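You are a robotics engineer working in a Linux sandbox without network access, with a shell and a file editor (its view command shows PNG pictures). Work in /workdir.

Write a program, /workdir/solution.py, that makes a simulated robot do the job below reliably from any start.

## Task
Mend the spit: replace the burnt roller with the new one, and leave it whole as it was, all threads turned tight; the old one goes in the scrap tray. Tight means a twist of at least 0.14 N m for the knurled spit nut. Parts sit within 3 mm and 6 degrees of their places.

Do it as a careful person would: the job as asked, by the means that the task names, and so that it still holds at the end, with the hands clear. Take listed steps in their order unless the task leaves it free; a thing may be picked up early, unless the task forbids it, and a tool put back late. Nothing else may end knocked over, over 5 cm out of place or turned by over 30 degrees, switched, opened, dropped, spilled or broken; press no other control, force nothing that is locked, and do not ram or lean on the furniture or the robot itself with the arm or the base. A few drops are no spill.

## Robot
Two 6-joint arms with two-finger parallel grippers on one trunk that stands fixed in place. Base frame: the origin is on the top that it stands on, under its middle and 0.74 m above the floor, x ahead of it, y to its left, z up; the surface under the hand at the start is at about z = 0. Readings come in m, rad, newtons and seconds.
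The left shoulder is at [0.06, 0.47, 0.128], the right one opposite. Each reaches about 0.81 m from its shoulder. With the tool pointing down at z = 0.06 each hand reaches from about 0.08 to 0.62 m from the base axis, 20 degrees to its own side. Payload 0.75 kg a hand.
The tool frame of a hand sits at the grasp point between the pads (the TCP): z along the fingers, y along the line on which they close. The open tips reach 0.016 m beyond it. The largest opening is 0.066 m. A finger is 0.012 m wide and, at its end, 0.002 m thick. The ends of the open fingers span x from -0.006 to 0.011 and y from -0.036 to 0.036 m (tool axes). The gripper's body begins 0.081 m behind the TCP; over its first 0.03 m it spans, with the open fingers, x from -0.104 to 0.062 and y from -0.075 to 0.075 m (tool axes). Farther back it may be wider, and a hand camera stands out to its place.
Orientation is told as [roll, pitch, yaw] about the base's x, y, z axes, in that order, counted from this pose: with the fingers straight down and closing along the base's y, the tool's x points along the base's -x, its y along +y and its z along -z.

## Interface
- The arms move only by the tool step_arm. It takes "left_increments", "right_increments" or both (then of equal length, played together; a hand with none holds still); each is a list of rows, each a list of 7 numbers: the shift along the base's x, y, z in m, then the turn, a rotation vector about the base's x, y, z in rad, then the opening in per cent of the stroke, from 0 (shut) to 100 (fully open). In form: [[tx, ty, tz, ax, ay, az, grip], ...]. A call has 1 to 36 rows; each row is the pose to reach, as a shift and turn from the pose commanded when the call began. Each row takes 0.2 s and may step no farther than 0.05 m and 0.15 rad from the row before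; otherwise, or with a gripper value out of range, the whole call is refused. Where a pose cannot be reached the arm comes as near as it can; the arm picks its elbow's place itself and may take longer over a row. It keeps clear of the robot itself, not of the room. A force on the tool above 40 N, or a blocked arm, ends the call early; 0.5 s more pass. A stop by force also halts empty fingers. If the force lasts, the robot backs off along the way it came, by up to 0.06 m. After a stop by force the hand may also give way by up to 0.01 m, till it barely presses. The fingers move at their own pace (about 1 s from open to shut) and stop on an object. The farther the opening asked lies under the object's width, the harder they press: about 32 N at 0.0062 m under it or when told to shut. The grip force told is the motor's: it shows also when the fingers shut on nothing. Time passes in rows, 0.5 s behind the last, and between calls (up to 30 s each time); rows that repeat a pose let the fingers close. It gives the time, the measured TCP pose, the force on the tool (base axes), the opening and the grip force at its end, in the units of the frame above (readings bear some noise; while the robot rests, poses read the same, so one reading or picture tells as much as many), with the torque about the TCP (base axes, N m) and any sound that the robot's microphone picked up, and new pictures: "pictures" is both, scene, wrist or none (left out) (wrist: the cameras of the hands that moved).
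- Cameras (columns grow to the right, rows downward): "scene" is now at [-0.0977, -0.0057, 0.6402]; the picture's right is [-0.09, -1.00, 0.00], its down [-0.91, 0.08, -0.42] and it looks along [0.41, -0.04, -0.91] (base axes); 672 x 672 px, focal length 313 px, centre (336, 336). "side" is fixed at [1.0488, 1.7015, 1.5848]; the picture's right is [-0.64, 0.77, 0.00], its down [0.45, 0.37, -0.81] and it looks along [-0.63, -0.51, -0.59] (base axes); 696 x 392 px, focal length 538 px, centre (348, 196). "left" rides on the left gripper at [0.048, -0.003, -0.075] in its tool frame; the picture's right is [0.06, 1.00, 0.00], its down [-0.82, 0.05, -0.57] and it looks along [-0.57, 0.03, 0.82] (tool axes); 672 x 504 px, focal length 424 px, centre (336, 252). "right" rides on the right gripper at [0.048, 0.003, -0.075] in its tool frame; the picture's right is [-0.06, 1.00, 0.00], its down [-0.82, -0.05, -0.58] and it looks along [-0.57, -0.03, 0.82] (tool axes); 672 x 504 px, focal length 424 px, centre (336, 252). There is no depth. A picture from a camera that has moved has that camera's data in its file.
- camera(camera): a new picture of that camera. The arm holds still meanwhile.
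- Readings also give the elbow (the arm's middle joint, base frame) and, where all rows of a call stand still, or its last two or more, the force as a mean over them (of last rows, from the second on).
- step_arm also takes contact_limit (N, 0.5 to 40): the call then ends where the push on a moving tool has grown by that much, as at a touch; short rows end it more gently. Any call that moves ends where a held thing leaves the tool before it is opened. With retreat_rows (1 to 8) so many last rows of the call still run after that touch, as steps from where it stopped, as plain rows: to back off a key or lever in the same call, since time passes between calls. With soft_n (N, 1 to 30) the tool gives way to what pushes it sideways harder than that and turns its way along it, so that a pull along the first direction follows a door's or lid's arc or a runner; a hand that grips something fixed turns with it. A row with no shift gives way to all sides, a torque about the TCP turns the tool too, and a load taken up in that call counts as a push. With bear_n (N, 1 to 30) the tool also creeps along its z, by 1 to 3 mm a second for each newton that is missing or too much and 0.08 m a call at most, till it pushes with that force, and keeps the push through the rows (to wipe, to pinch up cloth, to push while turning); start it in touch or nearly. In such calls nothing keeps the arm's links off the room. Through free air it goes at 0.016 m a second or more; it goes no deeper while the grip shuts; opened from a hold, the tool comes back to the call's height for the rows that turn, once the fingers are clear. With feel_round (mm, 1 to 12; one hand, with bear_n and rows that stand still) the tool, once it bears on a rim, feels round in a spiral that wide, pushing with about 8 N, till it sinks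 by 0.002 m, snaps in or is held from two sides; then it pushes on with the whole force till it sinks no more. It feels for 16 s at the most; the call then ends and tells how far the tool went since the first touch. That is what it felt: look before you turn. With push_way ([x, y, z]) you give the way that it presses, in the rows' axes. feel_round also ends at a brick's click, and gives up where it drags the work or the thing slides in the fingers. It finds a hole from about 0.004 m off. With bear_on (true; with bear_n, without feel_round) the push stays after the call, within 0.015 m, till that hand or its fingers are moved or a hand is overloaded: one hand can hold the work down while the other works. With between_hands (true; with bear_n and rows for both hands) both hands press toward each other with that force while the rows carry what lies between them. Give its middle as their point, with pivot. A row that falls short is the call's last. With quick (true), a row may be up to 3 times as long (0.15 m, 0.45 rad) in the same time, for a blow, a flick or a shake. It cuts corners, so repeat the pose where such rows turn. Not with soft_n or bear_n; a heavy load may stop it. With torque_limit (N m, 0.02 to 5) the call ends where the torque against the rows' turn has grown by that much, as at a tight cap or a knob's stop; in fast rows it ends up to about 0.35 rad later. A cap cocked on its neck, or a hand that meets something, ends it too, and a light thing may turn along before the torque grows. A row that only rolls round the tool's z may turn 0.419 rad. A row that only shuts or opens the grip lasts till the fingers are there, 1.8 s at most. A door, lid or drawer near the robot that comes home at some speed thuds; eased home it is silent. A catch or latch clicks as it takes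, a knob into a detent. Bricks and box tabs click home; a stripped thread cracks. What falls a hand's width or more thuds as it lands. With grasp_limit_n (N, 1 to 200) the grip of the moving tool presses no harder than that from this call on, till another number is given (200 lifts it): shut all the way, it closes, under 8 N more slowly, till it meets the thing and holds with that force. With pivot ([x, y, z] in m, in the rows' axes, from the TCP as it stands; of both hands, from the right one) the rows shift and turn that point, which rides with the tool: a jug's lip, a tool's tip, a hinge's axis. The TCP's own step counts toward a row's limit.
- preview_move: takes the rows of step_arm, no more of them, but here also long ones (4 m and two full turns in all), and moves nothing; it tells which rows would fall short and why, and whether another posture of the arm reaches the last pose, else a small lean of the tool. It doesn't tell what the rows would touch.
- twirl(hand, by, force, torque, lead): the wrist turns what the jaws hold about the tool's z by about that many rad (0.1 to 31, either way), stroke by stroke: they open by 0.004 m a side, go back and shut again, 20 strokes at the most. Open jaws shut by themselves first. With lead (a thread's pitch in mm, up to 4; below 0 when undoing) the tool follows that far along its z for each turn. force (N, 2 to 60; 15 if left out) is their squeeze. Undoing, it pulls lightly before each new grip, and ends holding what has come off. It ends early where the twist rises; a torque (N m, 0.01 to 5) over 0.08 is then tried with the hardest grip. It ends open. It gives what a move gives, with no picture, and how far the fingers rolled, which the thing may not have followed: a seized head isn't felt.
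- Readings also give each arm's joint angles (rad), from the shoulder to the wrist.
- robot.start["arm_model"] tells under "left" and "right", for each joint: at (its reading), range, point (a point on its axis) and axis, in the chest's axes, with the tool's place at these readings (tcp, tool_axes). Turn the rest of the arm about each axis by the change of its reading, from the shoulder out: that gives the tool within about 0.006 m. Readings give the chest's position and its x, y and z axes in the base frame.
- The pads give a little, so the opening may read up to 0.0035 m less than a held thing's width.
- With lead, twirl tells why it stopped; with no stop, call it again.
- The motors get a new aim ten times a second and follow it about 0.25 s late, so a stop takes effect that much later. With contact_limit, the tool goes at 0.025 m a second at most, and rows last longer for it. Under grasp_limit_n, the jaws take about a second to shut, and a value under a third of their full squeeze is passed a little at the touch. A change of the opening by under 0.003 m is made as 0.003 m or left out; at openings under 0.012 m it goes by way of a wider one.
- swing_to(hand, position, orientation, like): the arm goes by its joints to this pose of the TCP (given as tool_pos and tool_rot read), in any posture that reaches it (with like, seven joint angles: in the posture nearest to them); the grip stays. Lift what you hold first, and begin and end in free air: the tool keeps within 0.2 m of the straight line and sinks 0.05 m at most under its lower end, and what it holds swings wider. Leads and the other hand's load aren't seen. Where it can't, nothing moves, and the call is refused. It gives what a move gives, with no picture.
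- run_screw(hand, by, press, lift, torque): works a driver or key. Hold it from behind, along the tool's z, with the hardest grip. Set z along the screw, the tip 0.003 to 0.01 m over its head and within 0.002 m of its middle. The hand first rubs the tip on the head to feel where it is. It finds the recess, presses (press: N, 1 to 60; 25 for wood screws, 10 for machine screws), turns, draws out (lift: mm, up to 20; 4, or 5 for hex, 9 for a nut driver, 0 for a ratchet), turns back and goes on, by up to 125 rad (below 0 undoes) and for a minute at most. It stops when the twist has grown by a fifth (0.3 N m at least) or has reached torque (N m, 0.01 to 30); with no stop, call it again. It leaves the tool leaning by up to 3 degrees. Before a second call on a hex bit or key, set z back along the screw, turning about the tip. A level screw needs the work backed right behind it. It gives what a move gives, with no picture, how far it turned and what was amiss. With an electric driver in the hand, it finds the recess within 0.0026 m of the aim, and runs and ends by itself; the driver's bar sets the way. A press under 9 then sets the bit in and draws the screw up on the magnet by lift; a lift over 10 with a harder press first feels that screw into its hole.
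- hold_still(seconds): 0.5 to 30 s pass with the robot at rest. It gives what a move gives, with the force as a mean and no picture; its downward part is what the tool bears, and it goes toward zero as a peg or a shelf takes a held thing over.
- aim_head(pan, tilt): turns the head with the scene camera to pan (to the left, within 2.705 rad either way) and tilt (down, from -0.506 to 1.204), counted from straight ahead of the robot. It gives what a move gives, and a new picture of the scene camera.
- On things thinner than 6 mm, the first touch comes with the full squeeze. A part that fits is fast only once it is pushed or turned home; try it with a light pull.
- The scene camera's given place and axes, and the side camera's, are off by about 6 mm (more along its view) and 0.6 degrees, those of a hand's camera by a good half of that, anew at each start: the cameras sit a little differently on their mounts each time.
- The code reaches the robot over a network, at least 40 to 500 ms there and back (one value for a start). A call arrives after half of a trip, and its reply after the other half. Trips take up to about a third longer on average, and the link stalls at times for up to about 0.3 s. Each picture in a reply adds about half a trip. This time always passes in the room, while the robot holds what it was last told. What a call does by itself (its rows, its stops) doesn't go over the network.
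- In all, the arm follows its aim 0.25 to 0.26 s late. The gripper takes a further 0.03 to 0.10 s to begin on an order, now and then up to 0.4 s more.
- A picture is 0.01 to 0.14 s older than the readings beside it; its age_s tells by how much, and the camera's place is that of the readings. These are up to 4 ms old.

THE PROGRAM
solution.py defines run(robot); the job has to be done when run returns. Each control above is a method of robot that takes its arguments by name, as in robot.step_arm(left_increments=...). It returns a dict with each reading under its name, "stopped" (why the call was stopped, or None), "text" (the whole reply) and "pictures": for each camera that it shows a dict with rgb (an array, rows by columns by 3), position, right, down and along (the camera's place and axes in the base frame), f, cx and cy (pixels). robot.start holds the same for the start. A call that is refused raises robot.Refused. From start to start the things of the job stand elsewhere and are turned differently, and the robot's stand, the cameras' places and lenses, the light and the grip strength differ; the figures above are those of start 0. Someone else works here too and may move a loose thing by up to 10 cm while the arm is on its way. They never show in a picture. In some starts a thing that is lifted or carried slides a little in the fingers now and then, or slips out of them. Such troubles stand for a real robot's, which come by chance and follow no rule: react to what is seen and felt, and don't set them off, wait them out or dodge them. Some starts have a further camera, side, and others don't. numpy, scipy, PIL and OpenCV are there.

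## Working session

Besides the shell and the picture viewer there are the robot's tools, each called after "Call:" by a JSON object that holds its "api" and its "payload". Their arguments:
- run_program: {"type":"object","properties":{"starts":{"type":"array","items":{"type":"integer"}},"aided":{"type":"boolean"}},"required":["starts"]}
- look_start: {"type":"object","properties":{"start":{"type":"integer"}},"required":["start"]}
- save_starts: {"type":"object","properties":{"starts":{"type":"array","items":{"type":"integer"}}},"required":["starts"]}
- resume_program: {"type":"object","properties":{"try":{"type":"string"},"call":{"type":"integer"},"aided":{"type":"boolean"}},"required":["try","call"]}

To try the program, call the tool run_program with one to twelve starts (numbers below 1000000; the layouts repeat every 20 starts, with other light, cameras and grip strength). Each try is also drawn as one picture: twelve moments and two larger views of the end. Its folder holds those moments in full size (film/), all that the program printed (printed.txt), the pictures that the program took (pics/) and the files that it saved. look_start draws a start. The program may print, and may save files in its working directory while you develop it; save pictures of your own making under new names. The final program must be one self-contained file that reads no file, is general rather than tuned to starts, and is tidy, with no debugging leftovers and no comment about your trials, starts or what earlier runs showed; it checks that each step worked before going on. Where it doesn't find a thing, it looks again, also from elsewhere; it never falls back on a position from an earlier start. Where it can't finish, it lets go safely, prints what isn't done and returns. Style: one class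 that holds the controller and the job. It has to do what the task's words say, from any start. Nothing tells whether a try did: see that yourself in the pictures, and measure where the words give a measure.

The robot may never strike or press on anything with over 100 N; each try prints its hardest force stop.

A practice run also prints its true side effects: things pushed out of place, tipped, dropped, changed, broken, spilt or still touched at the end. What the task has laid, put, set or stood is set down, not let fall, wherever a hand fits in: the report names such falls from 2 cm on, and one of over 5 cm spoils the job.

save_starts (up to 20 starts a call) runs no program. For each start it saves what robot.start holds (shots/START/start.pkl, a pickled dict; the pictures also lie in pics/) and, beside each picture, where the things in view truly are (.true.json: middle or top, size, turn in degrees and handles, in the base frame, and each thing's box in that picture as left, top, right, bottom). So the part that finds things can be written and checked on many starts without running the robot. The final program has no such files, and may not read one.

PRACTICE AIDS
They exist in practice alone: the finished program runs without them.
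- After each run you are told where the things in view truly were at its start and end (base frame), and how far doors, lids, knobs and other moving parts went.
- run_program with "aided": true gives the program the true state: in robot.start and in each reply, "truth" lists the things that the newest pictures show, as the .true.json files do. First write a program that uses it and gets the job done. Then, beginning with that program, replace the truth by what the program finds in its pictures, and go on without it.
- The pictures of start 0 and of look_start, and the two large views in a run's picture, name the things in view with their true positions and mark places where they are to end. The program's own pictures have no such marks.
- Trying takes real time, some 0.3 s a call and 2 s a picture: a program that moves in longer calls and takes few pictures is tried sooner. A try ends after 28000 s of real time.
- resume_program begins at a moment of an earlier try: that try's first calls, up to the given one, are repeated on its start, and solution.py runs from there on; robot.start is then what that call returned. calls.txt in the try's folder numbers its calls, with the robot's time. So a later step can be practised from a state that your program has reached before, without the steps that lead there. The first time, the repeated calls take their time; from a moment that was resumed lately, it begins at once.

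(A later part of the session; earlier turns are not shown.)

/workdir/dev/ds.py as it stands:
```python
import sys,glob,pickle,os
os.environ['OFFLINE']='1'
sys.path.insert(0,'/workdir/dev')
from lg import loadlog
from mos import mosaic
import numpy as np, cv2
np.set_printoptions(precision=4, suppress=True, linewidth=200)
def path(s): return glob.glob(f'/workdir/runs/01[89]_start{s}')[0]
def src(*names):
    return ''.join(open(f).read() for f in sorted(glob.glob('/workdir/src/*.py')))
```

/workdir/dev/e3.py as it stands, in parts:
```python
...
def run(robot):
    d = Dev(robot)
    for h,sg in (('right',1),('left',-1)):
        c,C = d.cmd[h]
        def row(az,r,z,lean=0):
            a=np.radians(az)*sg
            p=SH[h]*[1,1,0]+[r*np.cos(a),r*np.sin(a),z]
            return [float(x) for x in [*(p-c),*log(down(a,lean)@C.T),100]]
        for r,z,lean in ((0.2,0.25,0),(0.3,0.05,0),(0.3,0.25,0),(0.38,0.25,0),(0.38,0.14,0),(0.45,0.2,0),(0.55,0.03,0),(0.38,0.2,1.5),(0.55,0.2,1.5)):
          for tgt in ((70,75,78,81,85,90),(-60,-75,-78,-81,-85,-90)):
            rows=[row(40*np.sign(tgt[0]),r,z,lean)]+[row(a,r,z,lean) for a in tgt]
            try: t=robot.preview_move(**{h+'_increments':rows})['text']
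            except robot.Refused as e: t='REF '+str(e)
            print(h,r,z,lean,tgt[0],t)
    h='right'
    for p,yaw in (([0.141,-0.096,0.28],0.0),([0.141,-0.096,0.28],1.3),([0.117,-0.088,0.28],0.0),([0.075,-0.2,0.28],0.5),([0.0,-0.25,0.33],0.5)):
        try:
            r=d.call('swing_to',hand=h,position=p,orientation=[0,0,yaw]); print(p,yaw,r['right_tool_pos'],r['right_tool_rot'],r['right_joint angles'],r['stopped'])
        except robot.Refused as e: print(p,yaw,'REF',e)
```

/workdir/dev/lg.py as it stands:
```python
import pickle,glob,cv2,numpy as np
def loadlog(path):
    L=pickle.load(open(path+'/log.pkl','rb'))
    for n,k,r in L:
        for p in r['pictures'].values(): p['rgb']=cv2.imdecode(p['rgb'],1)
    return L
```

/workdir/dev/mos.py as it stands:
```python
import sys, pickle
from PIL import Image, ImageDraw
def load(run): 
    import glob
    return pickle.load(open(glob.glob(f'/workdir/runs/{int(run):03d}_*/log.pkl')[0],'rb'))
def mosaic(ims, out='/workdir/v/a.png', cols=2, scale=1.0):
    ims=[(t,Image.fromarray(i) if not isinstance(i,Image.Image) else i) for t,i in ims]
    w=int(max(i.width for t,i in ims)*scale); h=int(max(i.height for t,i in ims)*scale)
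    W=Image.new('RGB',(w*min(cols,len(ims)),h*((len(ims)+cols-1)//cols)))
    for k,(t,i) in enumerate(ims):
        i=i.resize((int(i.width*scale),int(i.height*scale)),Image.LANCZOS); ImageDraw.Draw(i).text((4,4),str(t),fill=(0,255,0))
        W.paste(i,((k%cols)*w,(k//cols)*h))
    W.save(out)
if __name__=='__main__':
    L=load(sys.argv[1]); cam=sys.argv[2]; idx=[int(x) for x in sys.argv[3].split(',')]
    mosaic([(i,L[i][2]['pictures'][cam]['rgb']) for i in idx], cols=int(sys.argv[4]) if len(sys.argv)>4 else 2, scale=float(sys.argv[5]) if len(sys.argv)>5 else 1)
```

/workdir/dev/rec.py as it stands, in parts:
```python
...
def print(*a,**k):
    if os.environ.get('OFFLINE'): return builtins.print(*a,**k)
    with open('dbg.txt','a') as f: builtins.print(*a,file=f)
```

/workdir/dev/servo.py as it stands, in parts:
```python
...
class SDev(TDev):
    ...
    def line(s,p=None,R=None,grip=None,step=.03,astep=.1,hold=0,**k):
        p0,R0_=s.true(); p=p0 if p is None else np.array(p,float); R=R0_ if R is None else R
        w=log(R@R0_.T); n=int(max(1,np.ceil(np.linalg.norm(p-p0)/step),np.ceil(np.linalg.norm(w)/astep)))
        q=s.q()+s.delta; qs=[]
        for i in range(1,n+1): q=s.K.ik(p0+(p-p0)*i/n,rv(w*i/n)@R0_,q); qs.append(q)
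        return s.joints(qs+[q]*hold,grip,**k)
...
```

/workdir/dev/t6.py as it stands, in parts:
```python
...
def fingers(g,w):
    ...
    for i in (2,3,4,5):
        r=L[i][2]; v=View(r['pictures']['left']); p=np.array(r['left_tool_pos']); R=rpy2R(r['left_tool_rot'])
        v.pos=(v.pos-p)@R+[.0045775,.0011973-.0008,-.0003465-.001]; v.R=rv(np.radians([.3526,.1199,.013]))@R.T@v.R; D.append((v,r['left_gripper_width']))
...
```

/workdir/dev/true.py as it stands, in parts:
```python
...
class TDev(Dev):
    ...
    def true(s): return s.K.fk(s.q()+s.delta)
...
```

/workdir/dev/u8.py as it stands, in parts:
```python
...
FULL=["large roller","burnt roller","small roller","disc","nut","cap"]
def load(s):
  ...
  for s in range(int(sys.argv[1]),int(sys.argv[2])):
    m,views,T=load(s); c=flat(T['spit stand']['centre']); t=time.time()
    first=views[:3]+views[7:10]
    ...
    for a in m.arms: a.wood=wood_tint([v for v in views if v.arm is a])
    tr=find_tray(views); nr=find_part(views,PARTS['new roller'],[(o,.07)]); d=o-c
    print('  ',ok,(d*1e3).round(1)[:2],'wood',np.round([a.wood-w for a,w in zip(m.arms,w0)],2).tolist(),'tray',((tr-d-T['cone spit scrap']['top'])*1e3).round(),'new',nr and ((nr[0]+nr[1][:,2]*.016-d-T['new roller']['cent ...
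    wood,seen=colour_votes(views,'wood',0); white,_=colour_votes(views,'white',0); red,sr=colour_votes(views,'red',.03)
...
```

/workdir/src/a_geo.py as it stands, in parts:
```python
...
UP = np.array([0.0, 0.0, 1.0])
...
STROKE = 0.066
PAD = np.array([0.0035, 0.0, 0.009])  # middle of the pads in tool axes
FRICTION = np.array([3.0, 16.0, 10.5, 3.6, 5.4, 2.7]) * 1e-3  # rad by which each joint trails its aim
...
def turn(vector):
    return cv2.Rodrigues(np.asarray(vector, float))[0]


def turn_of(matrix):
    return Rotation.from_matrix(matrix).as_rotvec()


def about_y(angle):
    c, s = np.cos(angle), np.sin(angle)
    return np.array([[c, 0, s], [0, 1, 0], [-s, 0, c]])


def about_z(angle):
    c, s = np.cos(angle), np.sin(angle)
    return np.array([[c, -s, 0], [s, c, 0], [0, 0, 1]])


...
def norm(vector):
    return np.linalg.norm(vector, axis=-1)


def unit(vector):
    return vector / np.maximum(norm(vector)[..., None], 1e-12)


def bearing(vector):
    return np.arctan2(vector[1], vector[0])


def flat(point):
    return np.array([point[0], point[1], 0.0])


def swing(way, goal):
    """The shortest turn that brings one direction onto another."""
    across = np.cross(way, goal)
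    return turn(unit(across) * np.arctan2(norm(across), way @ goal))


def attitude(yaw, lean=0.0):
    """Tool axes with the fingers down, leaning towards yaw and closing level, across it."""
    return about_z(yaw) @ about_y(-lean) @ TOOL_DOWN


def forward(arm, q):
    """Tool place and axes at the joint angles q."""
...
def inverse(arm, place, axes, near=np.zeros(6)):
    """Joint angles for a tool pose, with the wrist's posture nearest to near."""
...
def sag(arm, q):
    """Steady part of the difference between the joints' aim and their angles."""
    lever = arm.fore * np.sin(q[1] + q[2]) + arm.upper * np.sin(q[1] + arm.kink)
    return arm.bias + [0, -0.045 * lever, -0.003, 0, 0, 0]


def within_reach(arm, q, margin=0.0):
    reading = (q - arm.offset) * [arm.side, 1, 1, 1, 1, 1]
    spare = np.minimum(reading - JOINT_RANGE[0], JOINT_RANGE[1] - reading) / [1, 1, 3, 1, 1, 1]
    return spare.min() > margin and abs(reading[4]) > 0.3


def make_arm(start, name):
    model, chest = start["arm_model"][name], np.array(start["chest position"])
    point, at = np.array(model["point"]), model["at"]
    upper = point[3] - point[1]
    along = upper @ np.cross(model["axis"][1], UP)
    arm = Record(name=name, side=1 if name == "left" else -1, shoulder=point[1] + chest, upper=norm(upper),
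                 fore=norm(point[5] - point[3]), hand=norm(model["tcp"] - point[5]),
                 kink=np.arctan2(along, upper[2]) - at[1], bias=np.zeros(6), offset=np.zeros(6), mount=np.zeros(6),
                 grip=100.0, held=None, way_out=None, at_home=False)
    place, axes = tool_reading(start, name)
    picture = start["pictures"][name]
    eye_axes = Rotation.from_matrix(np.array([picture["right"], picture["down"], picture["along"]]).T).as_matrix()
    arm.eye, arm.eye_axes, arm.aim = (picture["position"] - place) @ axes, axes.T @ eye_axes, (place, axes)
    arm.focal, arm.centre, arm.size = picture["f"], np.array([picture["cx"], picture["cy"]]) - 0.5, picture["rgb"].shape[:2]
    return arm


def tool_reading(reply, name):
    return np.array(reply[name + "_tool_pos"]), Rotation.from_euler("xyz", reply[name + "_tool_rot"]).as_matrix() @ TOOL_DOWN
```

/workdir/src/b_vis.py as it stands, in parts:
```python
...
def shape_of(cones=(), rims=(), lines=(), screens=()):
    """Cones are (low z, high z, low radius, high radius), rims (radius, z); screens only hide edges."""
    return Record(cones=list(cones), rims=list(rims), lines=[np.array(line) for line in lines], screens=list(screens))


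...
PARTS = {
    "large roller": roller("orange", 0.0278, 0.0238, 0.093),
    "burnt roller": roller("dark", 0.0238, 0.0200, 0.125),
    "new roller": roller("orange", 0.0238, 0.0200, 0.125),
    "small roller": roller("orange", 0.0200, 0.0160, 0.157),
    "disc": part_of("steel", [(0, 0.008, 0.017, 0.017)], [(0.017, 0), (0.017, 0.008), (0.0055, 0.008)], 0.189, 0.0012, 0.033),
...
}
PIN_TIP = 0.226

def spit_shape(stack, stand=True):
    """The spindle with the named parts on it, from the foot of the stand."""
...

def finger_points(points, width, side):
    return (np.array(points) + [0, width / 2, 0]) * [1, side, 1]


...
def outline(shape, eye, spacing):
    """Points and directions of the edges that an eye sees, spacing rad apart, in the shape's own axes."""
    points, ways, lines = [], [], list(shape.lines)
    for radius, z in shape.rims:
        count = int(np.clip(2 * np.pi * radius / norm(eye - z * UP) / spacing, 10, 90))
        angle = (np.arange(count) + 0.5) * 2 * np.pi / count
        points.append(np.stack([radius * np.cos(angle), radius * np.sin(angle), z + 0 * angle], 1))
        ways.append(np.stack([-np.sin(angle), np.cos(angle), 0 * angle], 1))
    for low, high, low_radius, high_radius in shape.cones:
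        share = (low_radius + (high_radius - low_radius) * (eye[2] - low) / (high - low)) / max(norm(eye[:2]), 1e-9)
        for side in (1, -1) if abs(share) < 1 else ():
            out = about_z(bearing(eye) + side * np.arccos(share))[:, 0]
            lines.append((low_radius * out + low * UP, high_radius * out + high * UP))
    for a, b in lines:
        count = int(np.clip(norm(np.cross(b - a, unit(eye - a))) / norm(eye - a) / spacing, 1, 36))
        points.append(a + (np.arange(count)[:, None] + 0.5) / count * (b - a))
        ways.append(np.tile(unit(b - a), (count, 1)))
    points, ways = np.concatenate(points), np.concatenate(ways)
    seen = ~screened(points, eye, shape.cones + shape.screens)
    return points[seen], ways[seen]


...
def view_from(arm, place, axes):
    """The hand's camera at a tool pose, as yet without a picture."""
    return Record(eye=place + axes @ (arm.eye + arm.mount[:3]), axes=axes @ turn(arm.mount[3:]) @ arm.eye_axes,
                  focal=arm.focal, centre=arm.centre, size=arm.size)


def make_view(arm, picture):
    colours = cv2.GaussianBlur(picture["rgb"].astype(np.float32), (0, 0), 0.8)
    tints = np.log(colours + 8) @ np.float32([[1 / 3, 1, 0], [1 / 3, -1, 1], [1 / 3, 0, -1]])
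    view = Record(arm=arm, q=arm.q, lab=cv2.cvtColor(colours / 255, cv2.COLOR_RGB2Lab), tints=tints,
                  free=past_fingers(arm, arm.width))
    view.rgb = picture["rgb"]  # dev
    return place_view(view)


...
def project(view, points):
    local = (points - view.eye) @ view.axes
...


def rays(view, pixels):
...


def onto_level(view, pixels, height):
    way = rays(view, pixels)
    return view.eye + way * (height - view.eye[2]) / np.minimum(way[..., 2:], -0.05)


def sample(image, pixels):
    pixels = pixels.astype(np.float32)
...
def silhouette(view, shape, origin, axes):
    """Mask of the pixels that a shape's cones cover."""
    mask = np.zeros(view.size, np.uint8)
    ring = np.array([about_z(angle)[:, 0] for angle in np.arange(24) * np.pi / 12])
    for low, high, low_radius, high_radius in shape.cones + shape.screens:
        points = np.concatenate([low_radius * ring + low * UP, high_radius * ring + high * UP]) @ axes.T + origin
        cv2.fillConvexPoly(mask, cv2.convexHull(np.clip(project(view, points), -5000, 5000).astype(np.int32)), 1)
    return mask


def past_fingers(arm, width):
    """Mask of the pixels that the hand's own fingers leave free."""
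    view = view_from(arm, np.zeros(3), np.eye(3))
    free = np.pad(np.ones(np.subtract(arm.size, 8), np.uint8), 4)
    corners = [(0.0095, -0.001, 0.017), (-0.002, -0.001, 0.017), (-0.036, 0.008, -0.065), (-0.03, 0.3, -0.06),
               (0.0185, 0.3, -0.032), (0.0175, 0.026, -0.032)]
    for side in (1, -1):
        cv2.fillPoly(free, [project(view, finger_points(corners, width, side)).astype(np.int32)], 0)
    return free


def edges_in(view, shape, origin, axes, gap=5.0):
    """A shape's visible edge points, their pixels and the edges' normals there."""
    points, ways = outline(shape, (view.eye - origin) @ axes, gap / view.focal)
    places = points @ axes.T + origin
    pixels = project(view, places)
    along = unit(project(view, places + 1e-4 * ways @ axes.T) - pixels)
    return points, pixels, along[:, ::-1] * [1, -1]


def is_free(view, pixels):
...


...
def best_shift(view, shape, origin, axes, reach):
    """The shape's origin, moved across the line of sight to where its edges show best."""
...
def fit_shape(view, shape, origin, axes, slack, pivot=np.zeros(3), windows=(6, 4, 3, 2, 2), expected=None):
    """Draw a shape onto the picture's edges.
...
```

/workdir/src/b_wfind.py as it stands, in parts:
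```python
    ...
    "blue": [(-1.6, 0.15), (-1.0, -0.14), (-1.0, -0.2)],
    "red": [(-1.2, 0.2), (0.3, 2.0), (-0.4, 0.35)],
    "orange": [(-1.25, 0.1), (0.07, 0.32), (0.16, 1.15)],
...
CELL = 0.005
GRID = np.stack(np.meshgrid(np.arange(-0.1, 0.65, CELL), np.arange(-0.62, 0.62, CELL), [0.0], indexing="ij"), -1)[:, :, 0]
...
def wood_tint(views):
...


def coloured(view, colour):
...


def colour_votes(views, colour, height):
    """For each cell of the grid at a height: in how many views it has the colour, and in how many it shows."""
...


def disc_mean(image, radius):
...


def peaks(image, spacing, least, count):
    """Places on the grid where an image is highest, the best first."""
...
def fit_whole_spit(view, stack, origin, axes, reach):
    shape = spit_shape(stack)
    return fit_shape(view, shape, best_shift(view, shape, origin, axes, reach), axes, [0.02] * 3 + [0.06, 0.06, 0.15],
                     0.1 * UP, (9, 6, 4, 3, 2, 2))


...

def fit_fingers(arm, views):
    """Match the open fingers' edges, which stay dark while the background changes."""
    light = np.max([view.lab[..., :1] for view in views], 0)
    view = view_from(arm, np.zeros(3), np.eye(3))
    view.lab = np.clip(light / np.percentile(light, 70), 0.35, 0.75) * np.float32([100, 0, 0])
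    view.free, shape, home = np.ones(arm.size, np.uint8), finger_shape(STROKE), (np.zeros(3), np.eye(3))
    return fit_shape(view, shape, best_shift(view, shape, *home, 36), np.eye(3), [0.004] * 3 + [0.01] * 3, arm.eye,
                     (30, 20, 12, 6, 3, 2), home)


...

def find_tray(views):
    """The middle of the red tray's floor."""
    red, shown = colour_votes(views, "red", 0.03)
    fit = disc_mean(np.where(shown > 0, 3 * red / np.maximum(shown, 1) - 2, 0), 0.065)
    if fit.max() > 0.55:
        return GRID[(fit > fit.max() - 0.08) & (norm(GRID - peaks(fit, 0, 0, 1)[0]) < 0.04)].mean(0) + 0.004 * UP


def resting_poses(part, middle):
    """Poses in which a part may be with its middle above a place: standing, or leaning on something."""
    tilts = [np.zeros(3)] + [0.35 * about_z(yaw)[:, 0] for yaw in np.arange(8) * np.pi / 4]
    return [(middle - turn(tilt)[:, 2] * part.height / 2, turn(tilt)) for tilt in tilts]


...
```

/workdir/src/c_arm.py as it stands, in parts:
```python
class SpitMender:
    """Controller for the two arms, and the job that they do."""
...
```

View /workdir/v/a.png

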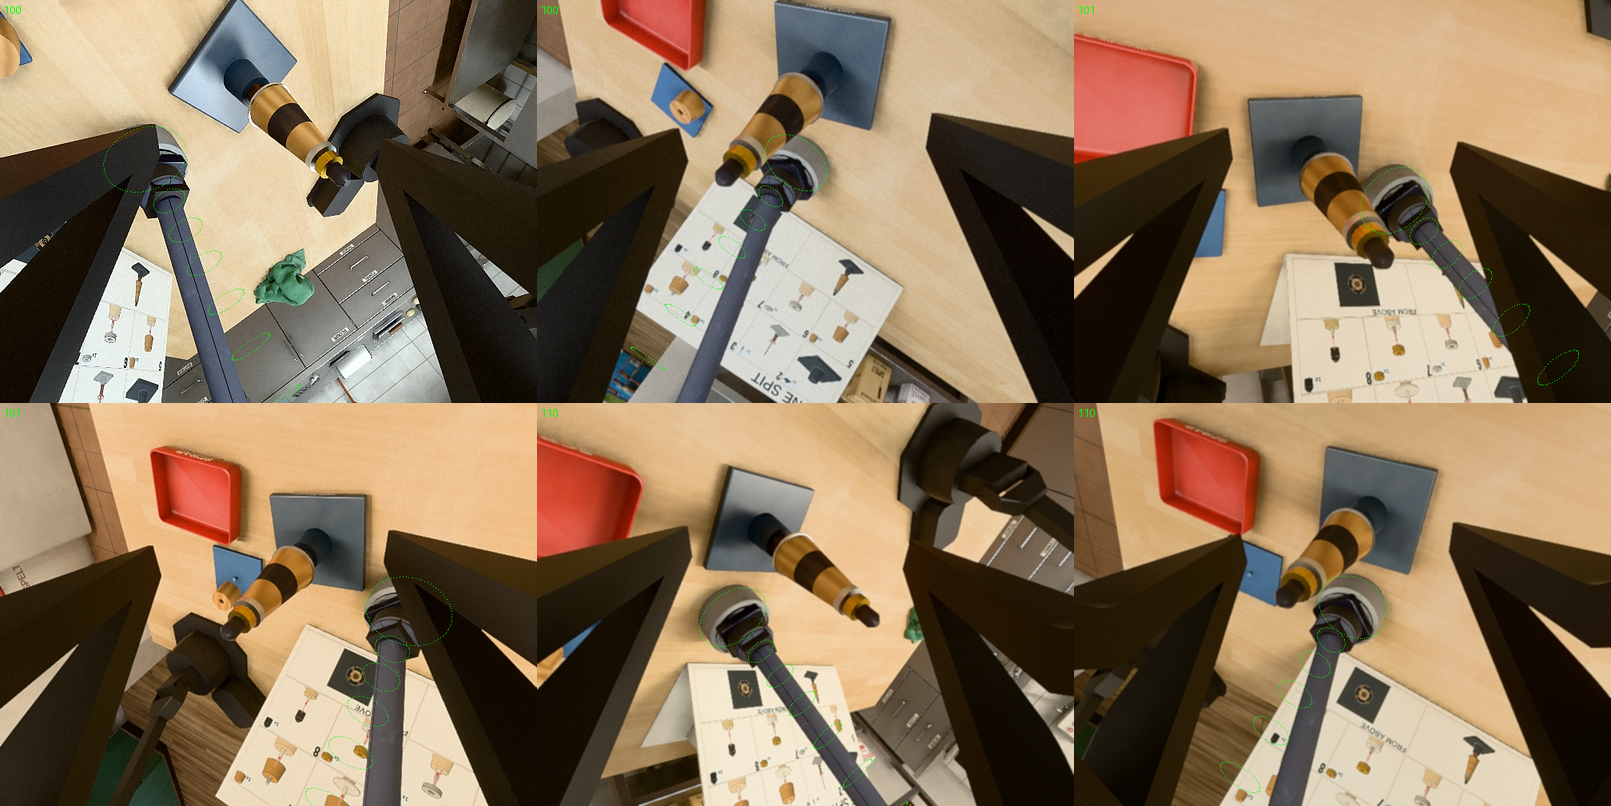

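```bash
cd /workdir && python - <<'EOF'
s=open('src/b_wfind.py').read()
s=s.replace('''    fit = disc_mean(np.where(shown > 0, 3 * red / np.maximum(shown, 1) - 2, 0), 0.065)
    if fit.max() > 0.55:
        return GRID[(fit > fit.max() - 0.08) &''','''    fit = disc_mean(np.clip((4 * red - 2 * shown) / np.maximum(shown, 1), -2, 1), 0.065)
    print("   tray", fit.max())  # dev
    if fit.max() > 0.55:
        return GRID[(fit > fit.max() - 0.08) &''')
open('src/b_wfind.py','w').write(s)
EOF
cd dev; sed -i "s/'tray',((tr-d-T\['cone spit scrap'\]\['top'\])\*1e3).round(),/'tray',tr is not None and ((tr-d-T['cone spit scrap']['top'])*1e3).round(),/" u8.py; (OMP_NUM_THREADS=1 python u8.py 110 120 > /tmp/o2 2>&1 & OMP_NUM_THREADS=1 python u8.py 100 110 > /tmp/o1 2>&1; wait; cat /tmp/o1 /tmp/o2 | grep -v "cand\|calibrate" | cut -c1-200 | paste - - - )
python -c "
from ds import *
mosaic(pickle.load(open('/tmp/ims100.pkl','rb'))+pickle.load(open('/tmp/ims110.pkl','rb')),cols=4,scale=1.5)"
```

```text
100 spit [-22.  -7.] -2	   tray 0.66917384	   True [-2.4  0.3] wood [[0.009999999776482582, 0.0, 0.009999999776482582], [-0.029999999329447746, 0.0, 0.009999999776482582]] tray [-7. -7.  0.] new [-2.  4. -3.] 0 0 0.9 2.1 2.2
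101 spit [-18.   1.] -1	   tray 0.6831786	   True [ 5.  -1.2] wood [[-0.019999999552965164, 0.0, 0.009999999776482582], [-0.009999999776482582, 0.009999999776482582, 0.019999999552965164]] tray [-8. -8.  0.] new [-3.  9. -6.] 1 0 1.7 2.7 2.6
102 spit [11. -8.] -1	   tray 0.18829872	   True [-2.6  0.9] wood [[0.029999999329447746, 0.0, 0.009999999776482582], [0.009999999776482582, -0.0, -0.0]] tray False new [ 1.  5. -2.] 18 18 2.1 2.8 2.7
103 spit [-12.  -2.] 3	   tray 0.5043586	   True [ 3.2 -0.2] wood [[0.0, 0.0, -0.0], [-0.019999999552965164, 0.0, 0.0]] tray False new [ 2.  6. -4.] 0 0 1.9 2.5 2.0
104 spit [ 6. -3.] -2	   tray 0.62524074	   True [-3.6  3.3] wood [[0.009999999776482582, -0.0, 0.0], [-0.009999999776482582, -0.0, -0.0]] tray [-9. -5.  0.] new [-6. -1. -5.] 0 0 1.8 2.1 2.3
105 spit [15. 25.] -1	   tray 0.5653492	   True [-2.6 -0.6] wood [[-0.029999999329447746, 0.009999999776482582, -0.0], [-0.029999999329447746, 0.009999999776482582, 0.009999999776482582]] tray [ -6. -12.   0.] new [ 5.  1. -3.] 1 0 1.7 2.5 
106 spit [19. -6.] 2	   tray 0.59217143	   True [ 1.4 -0.3] wood [[-0.009999999776482582, -0.0, -0.0], [0.0, 0.0, 0.0]] tray [-6. -9.  0.] new [ 0.  4. -3.] 1 0 1.3 2.5 2.3
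107 spit [-10. -17.] 3	   tray 0.2208889	   True [ 7.8 -0.5] wood [[0.009999999776482582, -0.0, -0.009999999776482582], [-0.0, -0.0, 0.0]] tray False new [-5.  0. -3.] 23 23 1.7 2.6 2.2
108 spit [ -1. -23.] 1	   tray 0.3553167	   True [8.6 1. ] wood [[0.0, 0.0, 0.0], [-0.029999999329447746, 0.0, 0.0]] tray False new [ 7. -7. -7.] 1 0 1.5 2.5 2.1
109 spit [42. 26.] -7	   tray 0.64019215	   True [-5.3  0.7] wood [[0.019999999552965164, -0.0, 0.0], [0.009999999776482582, 0.0, -0.0]] tray [-3. -7.  0.] new [-0.  6. -3.] 1 0 1.9 2.5 1.9
110 spit [-3. 18.] 0	   tray 0.6473081	   True [-1.7  0.1] wood [[-0.009999999776482582, 0.0, 0.0], [-0.029999999329447746, 0.0, 0.0]] tray [-4. -6.  0.] new [-1.  5. -2.] 20 22 1.3 2.2 2.3
111 spit [ 0. 14.] -1	   tray 0.60809225	   True [ 3.9 -3.1] wood [[-0.009999999776482582, 0.0, 0.0], [-0.019999999552965164, 0.0, 0.0]] tray [ -3. -10.   0.] new [ 2.  6. -4.] 0 0 2.1 2.8 2.4
112 spit [ 10. -18.] 2	   tray 0.5824156	   True [2.5 2.6] wood [[-0.009999999776482582, -0.0, 0.0], [-0.019999999552965164, 0.0, 0.0]] tray [-7. -8.  0.] new [-6.  8. -5.] 1 0 1.8 2.8 2.4
113 spit [18.  7.] 3	   tray 0.4555409	   True [ 2.9 -1.9] wood [[0.009999999776482582, -0.0, -0.0], [-0.03999999910593033, 0.0, 0.0]] tray False new [ 2.  1. -2.] 0 0 2.2 2.6 2.1
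114 spit None None	   tray 0.7180509	   True [2.3 0.4] wood [[0.019999999552965164, 0.0, 0.0], [-0.0, 0.0, 0.0]] tray [-3. -6.  0.] new [-0.  4. -2.] 17 18 1.1 2.0 2.2
115 spit [12. -3.] 1	   tray 0.5600238	   True [ 3.7 -0.7] wood [[-0.029999999329447746, 0.019999999552965164, 0.0], [-0.009999999776482582, 0.0, 0.009999999776482582]] tray [ -9. -10.   0.] new [ 3.  2. -4.] 1 0 1.0 2.3 2.3
116 spit [21.  5.] -1	   tray 0.54916596	   True [ 1.3 -0.4] wood [[-0.019999999552965164, 0.0, 0.0], [-0.05999999865889549, -0.0, 0.0]] tray False new [-0. -1. -3.] 19 20 1.5 2.4 2.4
117 spit [15.  1.] 5	   tray 0.5160657	   True [0.7 1.3] wood [[-0.009999999776482582, 0.0, 0.0], [-0.05000000074505806, 0.0, 0.0]] tray False new [ 3.  6. -4.] 1 0 1.9 2.5 2.1
118 spit None None	   tray 0.7142421	   True [4.4 0.9] wood [[-0.009999999776482582, 0.0, 0.009999999776482582], [-0.009999999776482582, -0.0, 0.009999999776482582]] tray [-0. -9.  0.] new [ 2.  5. -2.] 0 0 0.7 2.3 2.0
119 spit [  3. -15.] 3	   tray 0.54338884	   True [ 4.7 -0.1] wood [[0.0, 0.0, 0.0], [0.0, -0.0, 0.0]] tray False new [-0.  6. -5.] 0 0 1.9 2.5 2.1
```

```bash
cd /workdir/dev && cat > u9.py <<'EOF'
from u8 import *
ims=[]
for s,I in ((102,(7,8,9)),(107,(0,1,2)),(114,(2,8,9)),(118,(2,8,9))):
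    m,views,T=load(s)
    for a in m.arms: a.wood=wood_tint([v for v in views if v.arm is a])
    for i in I:
        v=views[i]; im=v.rgb.copy(); im[coloured(v,'red')>0]=(255,0,255); im[coloured(v,'blue')>0]=(0,255,255); im[coloured(v,'orange')>0]=(0,255,0); ims.append((f'{s} {i}',im))
mosaic(ims,cols=4,scale=.55)
EOF
python u9.py
```

```text
(no output)
```

View /workdir/v/a.png

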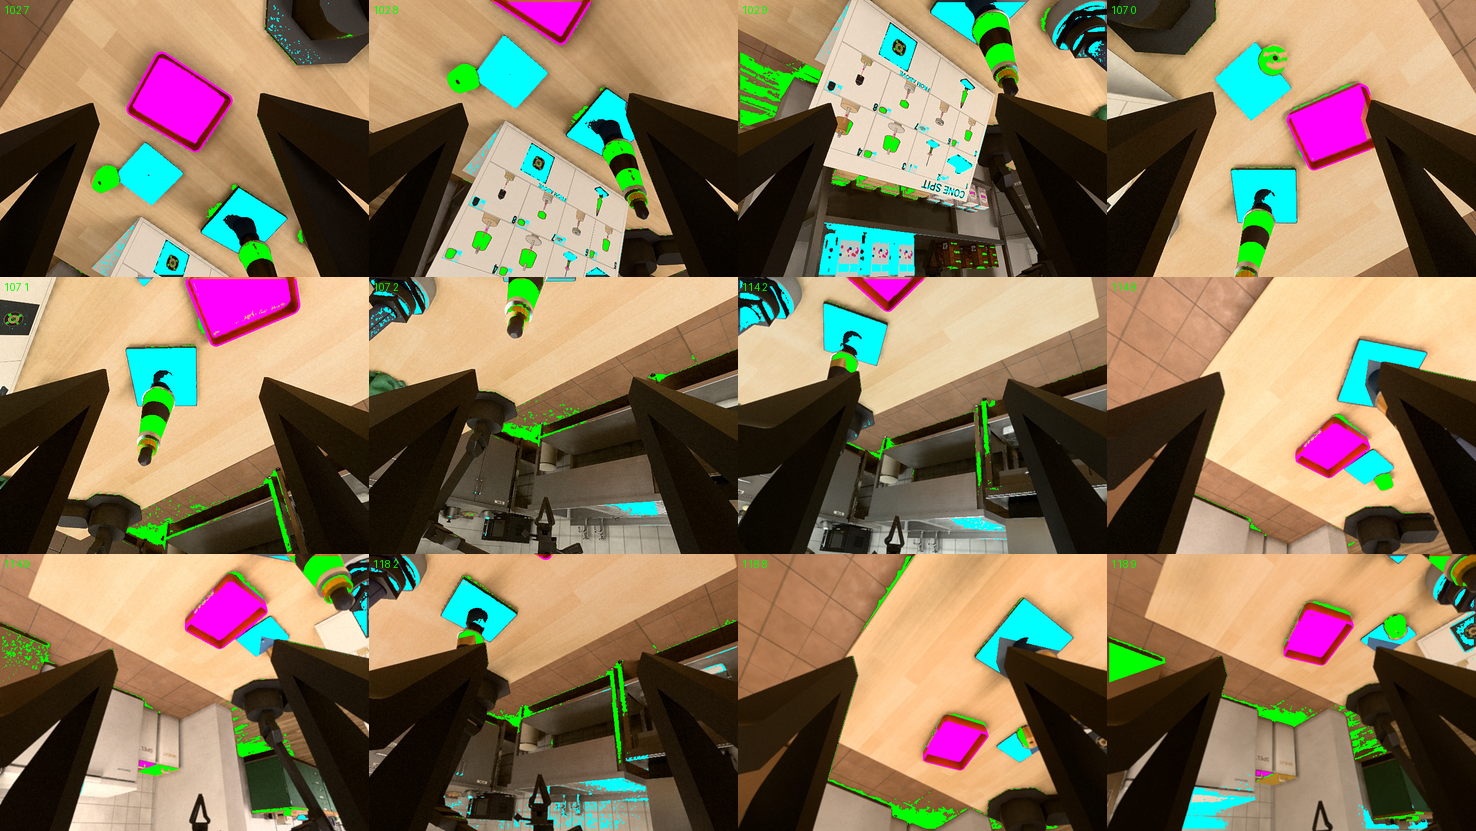

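```bash
cd /workdir && sed -i 's/"red": \[(-1.2, 0.2), (0.3, 2.0), (-0.4, 0.35)\]/"red": [(-2.2, 0.2), (0.33, 2.0), (-0.4, 0.9)]/' src/b_wfind.py && cd dev && cat > u10.py <<'EOF'
from u8 import *
import json
L=loadlog(path(100)); m=SpitMender(Record(start=L[0][2]))
TT=[{t['name']:t for f in glob.glob(f'/workdir/shots/{s}/pics/*.true.json') for t in json.load(open(f))['things']} for s in range(20)]
st=[pickle.load(open(f'/workdir/shots/{s}/start.pkl','rb')) for s in range(20)]
print('start z',min(min(s['left_tool_pos'][2],s['right_tool_pos'][2]) for s in st))
sh=spit_shape(FULL)
def vis(v,shape,o): 
    return is_free(v,edges_in(v,shape,o,np.eye(3),12)[1]).mean() if (o-v.eye)@v.axes[:,2]>.1 else 0
for x in (.31,.27,.24,.2):
  for yaw in (90,100):
    V=[];ok=True
    for a in m.arms:
        for y,z,lean in ((.36,.35,-18),(.28,.36,0),(.2,.39,22)):
            p=np.array([x,y*a.side,z]); A=attitude(-a.side*np.radians(yaw),np.radians(lean)); ok&=within_reach(a,inverse(a,p,A))
            v=view_from(a,p,A); v.free=past_fingers(a,STROKE); V.append(v)
    sp=[max(vis(v,sh,flat(T['spit stand']['centre'])) for v in V) for T in TT]
    nr=[max(vis(v,PARTS['new roller'].shape,flat(T['new roller']['centre'])) for v in V) for T in TT if 'new roller' in T]
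    print(x,yaw,ok,np.sort(sp)[:6].round(2),np.sort(nr)[:6].round(2))
EOF
python u10.py
```

```text
start z 0.326
0.31 90 True [0.74 0.82 0.88 0.91 0.93 0.95] [1. 1. 1. 1. 1. 1.]
0.31 100 True [0.94 0.98 0.99 1.   1.   1.  ] [1. 1. 1. 1. 1. 1.]
0.27 90 True [0.88 0.95 0.97 0.97 1.   1.  ] [1. 1. 1. 1. 1. 1.]
0.27 100 True [1. 1. 1. 1. 1. 1.] [1. 1. 1. 1. 1. 1.]
0.24 90 False [1. 1. 1. 1. 1. 1.] [1. 1. 1. 1. 1. 1.]
0.24 100 True [1. 1. 1. 1. 1. 1.] [1. 1. 1. 1. 1. 1.]
0.2 90 False [1. 1. 1. 1. 1. 1.] [1. 1. 1. 1. 1. 1.]
0.2 100 False [0.93 1.   1.   1.   1.   1.  ] [0.56 1.   1.   1.   1.   1.  ]
```

```bash
cd /workdir && python - <<'EOF'
s=open('src/b_vis.py').read()
a=s.index('PIN_TIP = '); b=s.index('def finger_points')
s=s[:a]+'''AS_FOUND = ["large roller", "burnt roller", "small roller", "disc", "nut", "cap"]
MENDED = ["large roller", "new roller", "small roller", "disc", "nut", "cap"]
PIN_TIP = 0.226


def spit_shape(stack, lift=0.0, stand=False):
    """The spindle with the named parts on it, the last one raised by lift, from the foot of the stand."""
    cones, rims, top = [(0.090, 0.093, 0.03, 0.03)], [(0.03, 0.093), (0.0278, 0.093)], 0.093
    for name in stack:
        part = PARTS[name]
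        foot = part.seat + lift * (name == stack[-1])
        cones += [(low + foot, high + foot, *radii) for low, high, *radii in part.shape.cones]
        rims += [(radius, z + foot) for radius, z in part.shape.rims if radius > 0.0056 and (z > 0 or name == "disc")]
        top = foot + part.height
    if top < 0.2:
        cones.append((top, 0.21, 0.004, 0.004))
    if "cap" in stack:
        rims.append((0.004, top))
    else:
        cones.append((max(top, 0.212), 0.2245, 0.0025, 0.0025))
    corners = np.array([(1, 1, 0), (-1, 1, 0), (-1, -1, 0), (1, -1, 0)]) * 0.068 + 0.014 * UP
    lines = [(0.95 * a + 0.05 * b, 0.05 * a + 0.95 * b) for a, b in zip(corners, np.roll(corners, 1, 0))]
    return shape_of(cones, rims, lines if stand else (), [(0.014, 0.06, 0.024, 0.021)])


def ring(radius, z, count):
    angle = (np.arange(count) + 0.5) * 2 * np.pi / count
    return np.stack([radius * np.cos(angle), radius * np.sin(angle), np.full(count, z)], 1)


'''+s[b:]
s=s.replace('''        angle = (np.arange(count) + 0.5) * 2 * np.pi / count
        points.append(np.stack([radius * np.cos(angle), radius * np.sin(angle), z + 0 * angle], 1))
        ways.append(np.stack([-np.sin(angle), np.cos(angle), 0 * angle], 1))
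''','''        points.append(ring(radius, z, count))
        ways.append(np.cross(UP, ring(1, 0, count)))
''')
s=s.replace('''    ring = np.array([about_z(angle)[:, 0] for angle in np.arange(24) * np.pi / 12])
''','').replace("np.concatenate([low_radius * ring + low * UP, high_radius * ring + high * UP])","np.concatenate([ring(low_radius, low, 24), ring(high_radius, high, 24)])")
s=s.replace('''def onto_level(view, pixels, height):
    way = rays(view, pixels)
    return view.eye + way * (height - view.eye[2]) / np.minimum(way[..., 2:], -0.05)


''','')
a=s.index('def past_fingers'); b=s.index('def edges_in')
s=s[:a]+'''def past_hand(arm, held=None):
    """Mask of the pixels that the hand's own fingers, and a thing held in them, leave free."""
    view = view_from(arm, np.zeros(3), np.eye(3))
    free = np.pad(np.ones(np.subtract(arm.size, 8), np.uint8), 4)
    corners = [(0.0095, -0.001, 0.017), (-0.002, -0.001, 0.017), (-0.036, 0.008, -0.065), (-0.03, 0.3, -0.06),
               (0.0185, 0.3, -0.032), (0.0175, 0.026, -0.032)]
    for side in (1, -1):
        cv2.fillPoly(free, [project(view, finger_points(corners, arm.width, side)).astype(np.int32)], 0)
    if held:
        free[cv2.dilate(silhouette(view, PARTS[held.name].shape, held.origin, held.axes), np.ones((11, 11))) > 0] = 0
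    return free


'''+s[b:]
s=s.replace("free=past_fingers(arm, arm.width))","free=past_hand(arm))")
open('src/b_vis.py','w').write(s)

s=open('src/b_wfind.py').read()
s=s.replace("shape = spit_shape(stack)\n","shape = spit_shape(stack, stand=True)\n")
s=s.replace('''def fit_fingers(''','''def fit_spindle(view, stack, origin, axes, lift=0.0):
    """The spindle, which is loose in its stand and may lean a little."""
    shape = spit_shape(stack, lift)
    return fit_shape(view, shape, best_shift(view, shape, origin, axes, 20), axes, [0.004, 0.004, 0.001, 0.04, 0.04, 0.001],
                     0.04 * UP, (8, 6, 4, 3, 2, 2), (origin, axes))


def fit_held(arm, view):
    """The held part in tool axes. It may have slid or swung between the pads."""
    own, held, part = Record(**{**vars(view), **vars(view_from(arm, np.zeros(3), np.eye(3)))}), arm.held, PARTS[arm.held.name]
    pivot = (PAD - held.origin) @ held.axes
    starts = (held.origin, best_shift(own, part.shape, held.origin, held.axes, 30))
    return max((fit_shape(own, part.shape, start, held.axes, [0.003, 0.0005, 0.003, 0.02, 0.1, 0.02], pivot,
                          (8, 6, 4, 3, 2, 2), (held.origin, held.axes)) for start in starts), key=lambda fit: fit.score)


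def fit_fingers(''')
a=s.index('def find_tray'); b=s.index('def resting_poses')
s=s[:a]+'''def balls_at(points, radius):
    return np.column_stack([points, np.broadcast_to(radius, len(points))])


def find_tray(views):
    """The middle of the red tray's floor, and balls that fill the tray."""
    red, shown = colour_votes(views, "red", 0.03)
    fit = disc_mean(np.clip((4 * red - 2 * shown) / np.maximum(shown, 1), -2, 1), 0.065)
    print("   tray", fit.max())  # dev
    for peak in peaks(fit, 0, 0.55, 1):
        middle = GRID[(fit > fit.max() - 0.08) & (norm(GRID - peak) < 0.04)].mean(0)
        cells = ((red > 0.7 * shown) & (norm(GRID - middle) < 0.095))[::2, ::2]
        return Record(floor=middle + 0.004 * UP, balls=balls_at(GRID[::2, ::2][cells] + 0.029 * UP, 0.007))


def map_table(views):
    """How much bare wood there is round each cell, and balls for the leaflet and the head's pole."""
    (wood, shown), (white, _) = (colour_votes(views, colour, 0.0) for colour in ("wood", "white"))
    bare = ndimage.binary_closing((wood > 0.45 * shown) & (wood > 1.5))
    leaflet = ndimage.binary_opening(ndimage.binary_closing((white > 0.4 * shown) & (wood < 0.5), iterations=4), iterations=4)
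    rim = GRID[::3, ::3][leaflet[::3, ::3] & ~ndimage.binary_erosion(leaflet[::3, ::3])]
    pole = [(-0.2 * max(z - 0.1, 0), 0, z, 0.055 if z < 0.1 else 0.025) for z in np.arange(0.02, 0.6, 0.03)]
    walls = [balls_at(rim + z * UP, 0.008) for z in np.arange(0.01, 0.27, 0.05)]
    return ndimage.distance_transform_edt(bare) * CELL, np.concatenate([pole] + walls)


'''+s[b:]
open('src/b_wfind.py','w').write(s)

s=open('src/a_geo.py').read()
s=s.replace(", way_out=None, at_home=False)",", way_out=None)")
open('src/a_geo.py','w').write(s)
EOF
cat > src/b_xplan.py <<'EOF'


# ---------------------------------------------------------------- planning

HAND = np.array([[(-0.008, -0.037, -0.015), (0.012, 0.037, 0.016)],  # boxes round the fingers and the body, in tool axes
                 [(-0.03, -0.065, -0.081), (0.02, 0.065, -0.015)],
                 [(-0.104, -0.075, -0.2), (0.068, 0.075, -0.07)]])
TRAVEL_HEIGHT = 0.31
LEANS = np.radians([0, 3, 6, 9, 12, 15, 18, 22])


def room(arm, q, balls):
    """How near the hand, its load and the forearm come to any of the balls (middle and radius)."""
    place, axes = forward(arm, q)
    local = (balls[:, :3] - place) @ axes
    gaps = [norm(local - np.clip(local, *box)) for box in HAND]
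    if arm.held:
        part = PARTS[arm.held.name]
        gaps.append(norm(local - arm.held.origin - arm.held.axes[:, 2] * part.height / 2) - part.radius - 0.002)
    from_wrist = balls[:, :3] - place + arm.hand * axes[:, 2]
    back = -(about_z(q[0]) @ about_y(q[1] + q[2]))[:, 2]
    gaps.append(norm(from_wrist - np.clip(from_wrist @ back, 0, arm.fore)[:, None] * back) - 0.04)
    body_low = place[2] + (HAND[2] * axes[2]).min(0).sum()
    return min((np.min(gaps, 0) - balls[:, 3]).min(), body_low)


def hold_on(name, lean):
    """Where a part sits in tool axes when the tool leans against the part's own axis."""
    axes = attitude(0, lean).T
    height = PARTS[name].tips + 0.007 * abs(np.cos(lean)) + 0.006 * abs(np.sin(lean))
    return Record(name=name, origin=PAD - height * axes[:, 2], axes=axes)


def best_pose(arm, hold, origin, axes, away, balls, margin=0.0):
    """The roomiest way to have the hand at a part: joint angles there and away from there, or None."""
    options = []
    for yaw in np.arange(24) * np.pi / 12:
        tool = axes @ about_z(yaw) @ hold.axes.T
        place = origin - tool @ hold.origin
        at, off = inverse(arm, place, tool), inverse(arm, place + away(tool), tool)
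        if within_reach(arm, at, margin) and within_reach(arm, off, margin):
            gap = min(room(arm, at, balls), room(arm, off, balls))
            cost = -40 * min(gap, 0.025) + 0.1 * at[5] ** 2 + at[3] ** 2 + max(0.0, 1 - off[2])
            options += [Record(arm=arm, hold=hold, tool=tool, at=at, off=off, cost=cost)] * int(gap > 0.002)
    return min(options, key=lambda option: option.cost, default=None)


def raised(arm, q):
    """Joint angles that hold the tool upright at travelling height, about above where q has it."""
    place, _ = forward(arm, q)
    if place[2] > TRAVEL_HEIGHT - 0.04:
        return q
    out = np.clip(norm(flat(place - arm.shoulder)), 0.22, 0.46) * about_z(q[0])[:, 0]
    return inverse(arm, flat(arm.shoulder) + out + TRAVEL_HEIGHT * UP, attitude(q[0] - q[5]), q)


def sweep(arm, q, goal):
    """Joint path from q to goal on which the tool's height changes evenly."""
    (here, _), (there, _) = forward(arm, q), forward(arm, goal)
    change = np.abs(goal - q)
    count = int(max(norm(there - here) / 0.035, change[:5].max() / 0.11, (change[5] + change[0]) / 0.33)) + 1
    path = []
    for share in np.arange(1, count + 1) / count:
        angles = q + share * (goal - q)
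        place, axes = forward(arm, angles)
        low = here[2] + share * (there[2] - here[2]) - place[2]
        path.append(inverse(arm, place + low * UP, axes, angles) if low > 0.002 and min(q[4], goal[4]) > 0.4 else angles)
    return path


def straight(arm, q, place, axes, step):
    """Joint path on which the tool goes in a line from the angles q to a pose."""
    here, here_axes = forward(arm, q)
    change = turn_of(axes @ here_axes.T)
    count = int(max(norm(place - here) / step, norm(change) / 0.1)) + 1
    path = [q]
    for share in np.arange(1, count + 1) / count:
        path.append(inverse(arm, here + share * (place - here), turn(share * change) @ here_axes, path[-1]))
    return path[1:]


def overviews(arm, centre, stack_height):
    """Four different postures from which the hand's camera sees a place, and what stands there, past the fingers."""
    chance, free, pool = np.random.default_rng(0), past_hand(arm), []
    marks = centre + np.concatenate([ring(0.085, 0.01, 12), np.linspace(0, stack_height, 8)[:, None] * UP])
    for _ in range(1500):
        eye = centre + chance.uniform([-0.3, -0.35, 0.36], [0.35, 0.35, 0.46])
        sight = unit(centre + 0.4 * stack_height * UP - eye)
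        axes = turn(sight * chance.uniform(-0.9, 0.9)) @ attitude(bearing(sight), np.arccos(-sight[2]) - chance.uniform(0.3, 0.55))
        place = eye - axes @ arm.eye
        q = inverse(arm, place, axes)
        if within_reach(arm, q) and min(q[4] - 0.6, q[1] + 0.5, q[2] - 0.8, place[2] - 0.315, eye[0] - 0.08) > 0:
            view = Record(**vars(view_from(arm, place, axes)), free=free)
            pool += [q] * int(-0.95 < sight[2] < -0.65 and is_free(view, project(view, marks)).mean() > 0.8)
    chosen = [arm.q]
    for _ in range(min(4, len(pool))):
        chosen.append(max(pool, key=lambda q: norm((q - chosen) * [1.5, 1, 1, 1, 1, 0.35]).min()))
    return sorted(chosen[1:], key=lambda q: arm.side * q[5])


def vantage(arm, q, marks, balls):
    """Joint angles near q, with the wrist alone turned, from which most marks show past the hand."""
    free, gap = cv2.erode(past_hand(arm, arm.held), np.ones((17, 17))), min(room(arm, q, balls), 0.03)

    def worth(angles):
        view = Record(**vars(view_from(arm, *forward(arm, angles))), free=free)
        return is_free(view, project(view, marks)).mean() - 0.5 * norm(angles - q)

    steps = np.linspace(-0.3, 0.3, 9)
    options = sorted((q + [0, 0, 0, twist, pitch, 0] for twist in steps for pitch in steps), key=worth, reverse=True)
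    return next((angles for angles in options if within_reach(arm, angles) and room(arm, angles, balls) > gap - 0.004), q)


def rim_marks(rims, origin, axes):
    return np.concatenate([ring(radius, z, 8) for radius, z in rims]) @ axes.T + origin
EOF
cat > src/c_arm.py <<'EOF'


class SpitMender:
    """Controller for the two arms, and the job that they do.

    A step that doesn't work raises RuntimeError; the hands then back off and the job goes on from what is seen.
    """

    ROLL = 2.9  # rad that the wrist rolls either way
    PITCH = 0.00125 / (2 * np.pi)  # m that the nut rises for each rad
    THREAD = 6.0 * 2 * np.pi  # rad from tight to free

    def __init__(self, robot):
        self.robot = robot
        self.arms = [make_arm(robot.start, name) for name in ("left", "right")]
        self.stack = list(AS_FOUND)  # parts on the spindle, from below
        self.loose = {"new roller": None}  # parts on the table and their poses, None where unknown
        self.last_seen = {}
        self.stand = self.spindle = self.tray = self.bare = None
        self.fixtures = np.array([[0.0, 0.0, 0.0, 0.0]])
        self.undone, self.tight, self.snapped, self.scrapped = 0.0, True, True, False
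        self.take_readings(robot.start)

    # ------------------------------------------------------------ moving the arms

    def take_readings(self, reply):
        self.heard = "".join(line for line in reply["text"].splitlines() if line.startswith("heard"))
        for arm in self.arms:
            angles = np.delete(reply[arm.name + "_joint angles"], 2) * [-arm.side, 1, 1, -arm.side, 1, -arm.side]
            exact = inverse(arm, *tool_reading(reply, arm.name), angles)
            arm.q = exact if np.abs(exact - angles).max() < 0.01 else angles
            arm.width = reply[arm.name + "_gripper_width"]
            if arm.held and arm.width < arm.held.width - 0.008:
                self.lose(arm)

    def lose(self, arm):
        name, arm.held = arm.held.name, None
        self.loose[name], self.last_seen[name] = None, flat(self.pose(arm)[0])
        raise RuntimeError(f"the {name} has left the fingers")

    def anchor(self, arm):
        """Name the starting pose as the aim, so that the aim is known from here on."""
        start = self.robot.start
        self.take_readings(self.robot.swing_to(hand=arm.name, position=start[arm.name + "_tool_pos"],
                                               orientation=start[arm.name + "_tool_rot"],
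                                               like=start[arm.name + "_joint angles"]))

    def joints(self, arm):
        return arm.q + arm.offset

    def pose(self, arm):
        return forward(arm, self.joints(arm))

    def place_of(self, arm, point):
        place, axes = self.pose(arm)
        return place + axes @ point

    def other(self, arm):
        return self.arms[arm is self.arms[0]]

    def send(self, arm, aims, grips=None, **options):
        """Play rows that aim at the given tool poses, in the frame of the readings."""
        place, axes = arm.aim
        grips = grips or [arm.grip] * len(aims)
        rows, last = [], np.zeros(3)
        for (aim, aim_axes), grip in zip(aims, grips):
            change = turn_of(aim_axes @ axes.T)
            last = min((change + 2 * np.pi * laps * unit(change) for laps in (-1, 0, 1)), key=lambda way: norm(way - last))
            rows.append([*(aim - place).tolist(), *last.tolist(), float(grip)])
        reply = self.robot.step_arm(**{arm.name + "_increments": rows}, **options)
        cut_short = reply["stopped"] or "commanded pose" in reply["text"]
        arm.grip, arm.aim = grips[-1], tool_reading(reply, arm.name) if cut_short else aims[-1]
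        self.take_readings(reply)
        if cut_short and "torque grew" not in reply["text"]:
            raise RuntimeError(f"the {arm.name} arm was stopped: {reply['stopped']}")
        return reply

    def follow(self, arm, path, free=True, look=False):
        """Take the true joint angles along a path, aiming ahead by what friction and weight hold back."""
        q, before, way, aims = arm.q, arm.q, np.zeros(6), []
        for angles in path:
            goal = angles - arm.offset
            moved = np.abs(goal - q) > 6e-4
            way, q = np.where(moved, np.sign(goal - q), way), np.where(moved, goal, q)
            aims.append(forward(arm, goal + sag(arm, goal) + FRICTION * way))
        aims += aims[-1:] * look
        for first in range(0, len(aims), 36):
            pictures = "wrist" if look and first + 36 >= len(aims) else "none"
            reply = self.send(arm, aims[first:first + 36], quick=True, pictures=pictures)
        if free:
            sure = way * (arm.q - before) > 0.004
            arm.bias = np.clip(arm.bias + 0.35 * sure * np.clip(goal - arm.q, -0.01, 0.01), -0.03, 0.03)
        return self.view(arm, reply) if look else None

    def travel(self, arm, goal, look=False):
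        """Go through free air, by way of the travelling height where something is in the way."""
        here, balls = self.joints(arm), self.obstacles()
        need = min(0.035, room(arm, here, balls), room(arm, goal, balls)) - 0.004
        for stops in ([], [raised(arm, here)], [raised(arm, goal)], [raised(arm, here), raised(arm, goal)]):
            path = [here]
            for stop in stops + [goal]:
                path += sweep(arm, path[-1], stop)
            if min(room(arm, q, balls) for q in path) > need:
                break
        return self.follow(arm, path[1:], look=look)

    def go_home(self, arm):
        home = np.array([0.3, 0.47 * arm.side, 0.35])
        if arm.way_out is None and norm(self.pose(arm)[0] - home) > 0.05:
            self.travel(arm, inverse(arm, home, attitude(0)))

    def bring(self, arm, point, goal, tool, step=0.015, **options):
        """Take a point that rides with the tool in a line to a goal; tells by how much it is off."""
        self.follow(arm, straight(arm, self.joints(arm), goal - tool @ point, tool, step), **options)
        return self.place_of(arm, point) - goal

    def settle(self, arm, point, goal, tool, across=0.0008, along=0.002):
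        """Correct what is left after a move: with the whole arm, or finely with the wrist alone."""
        for _ in range(4):
            place, axes = self.pose(arm)
            miss, wrist = place + axes @ point - goal, place - arm.hand * axes[:, 2]
            print("      miss", miss * 1e3)  # dev
            if abs(miss[2]) > along or norm(miss[:2]) > 0.003:
                self.bring(arm, point, goal, tool)
            elif norm(miss[:2]) > across:
                axes = swing(unit(goal + miss - wrist), unit(goal + miss[2] * UP - wrist)) @ axes
                self.follow(arm, [inverse(arm, wrist + arm.hand * axes[:, 2], axes, self.joints(arm))], free=False)
            else:
                break

    def set_grip(self, arm, opening, force=200):
        """Open or shut the fingers while the arm neither pushes nor pulls."""
        rest = forward(arm, arm.q + sag(arm, arm.q))
        self.send(arm, [rest] * 4, [arm.grip] + [opening] * 3, quick=True, grasp_limit_n=force)

    def roll(self, arm, angle, step, **options):
        """Roll the wrist alone to an angle, starting gently; tells whether the twist stopped it."""
        place, axes = forward(arm, arm.q + sag(arm, arm.q))
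        change = angle - arm.q[5]
        shares = np.cumsum(np.minimum(0.1 * np.arange(36), step))
        angles = np.append(shares[shares < abs(change)], abs(change))[:36] * np.sign(change)
        reply = self.send(arm, [(place, axes @ about_z(part)) for part in angles], **options)
        return "torque grew" in reply["text"]

    def withdraw(self, arm):
        """Leave the way the hand came, with the fingers open unless they carry a part."""
        if not arm.held and arm.grip < 100:
            self.set_grip(arm, 100)
        if arm.way_out is not None:
            place, axes = self.pose(arm)
            self.follow(arm, straight(arm, self.joints(arm), place + arm.way_out(place), axes, 0.015), free=False)
            arm.way_out = None
EOF
```

```text
(no output)
```

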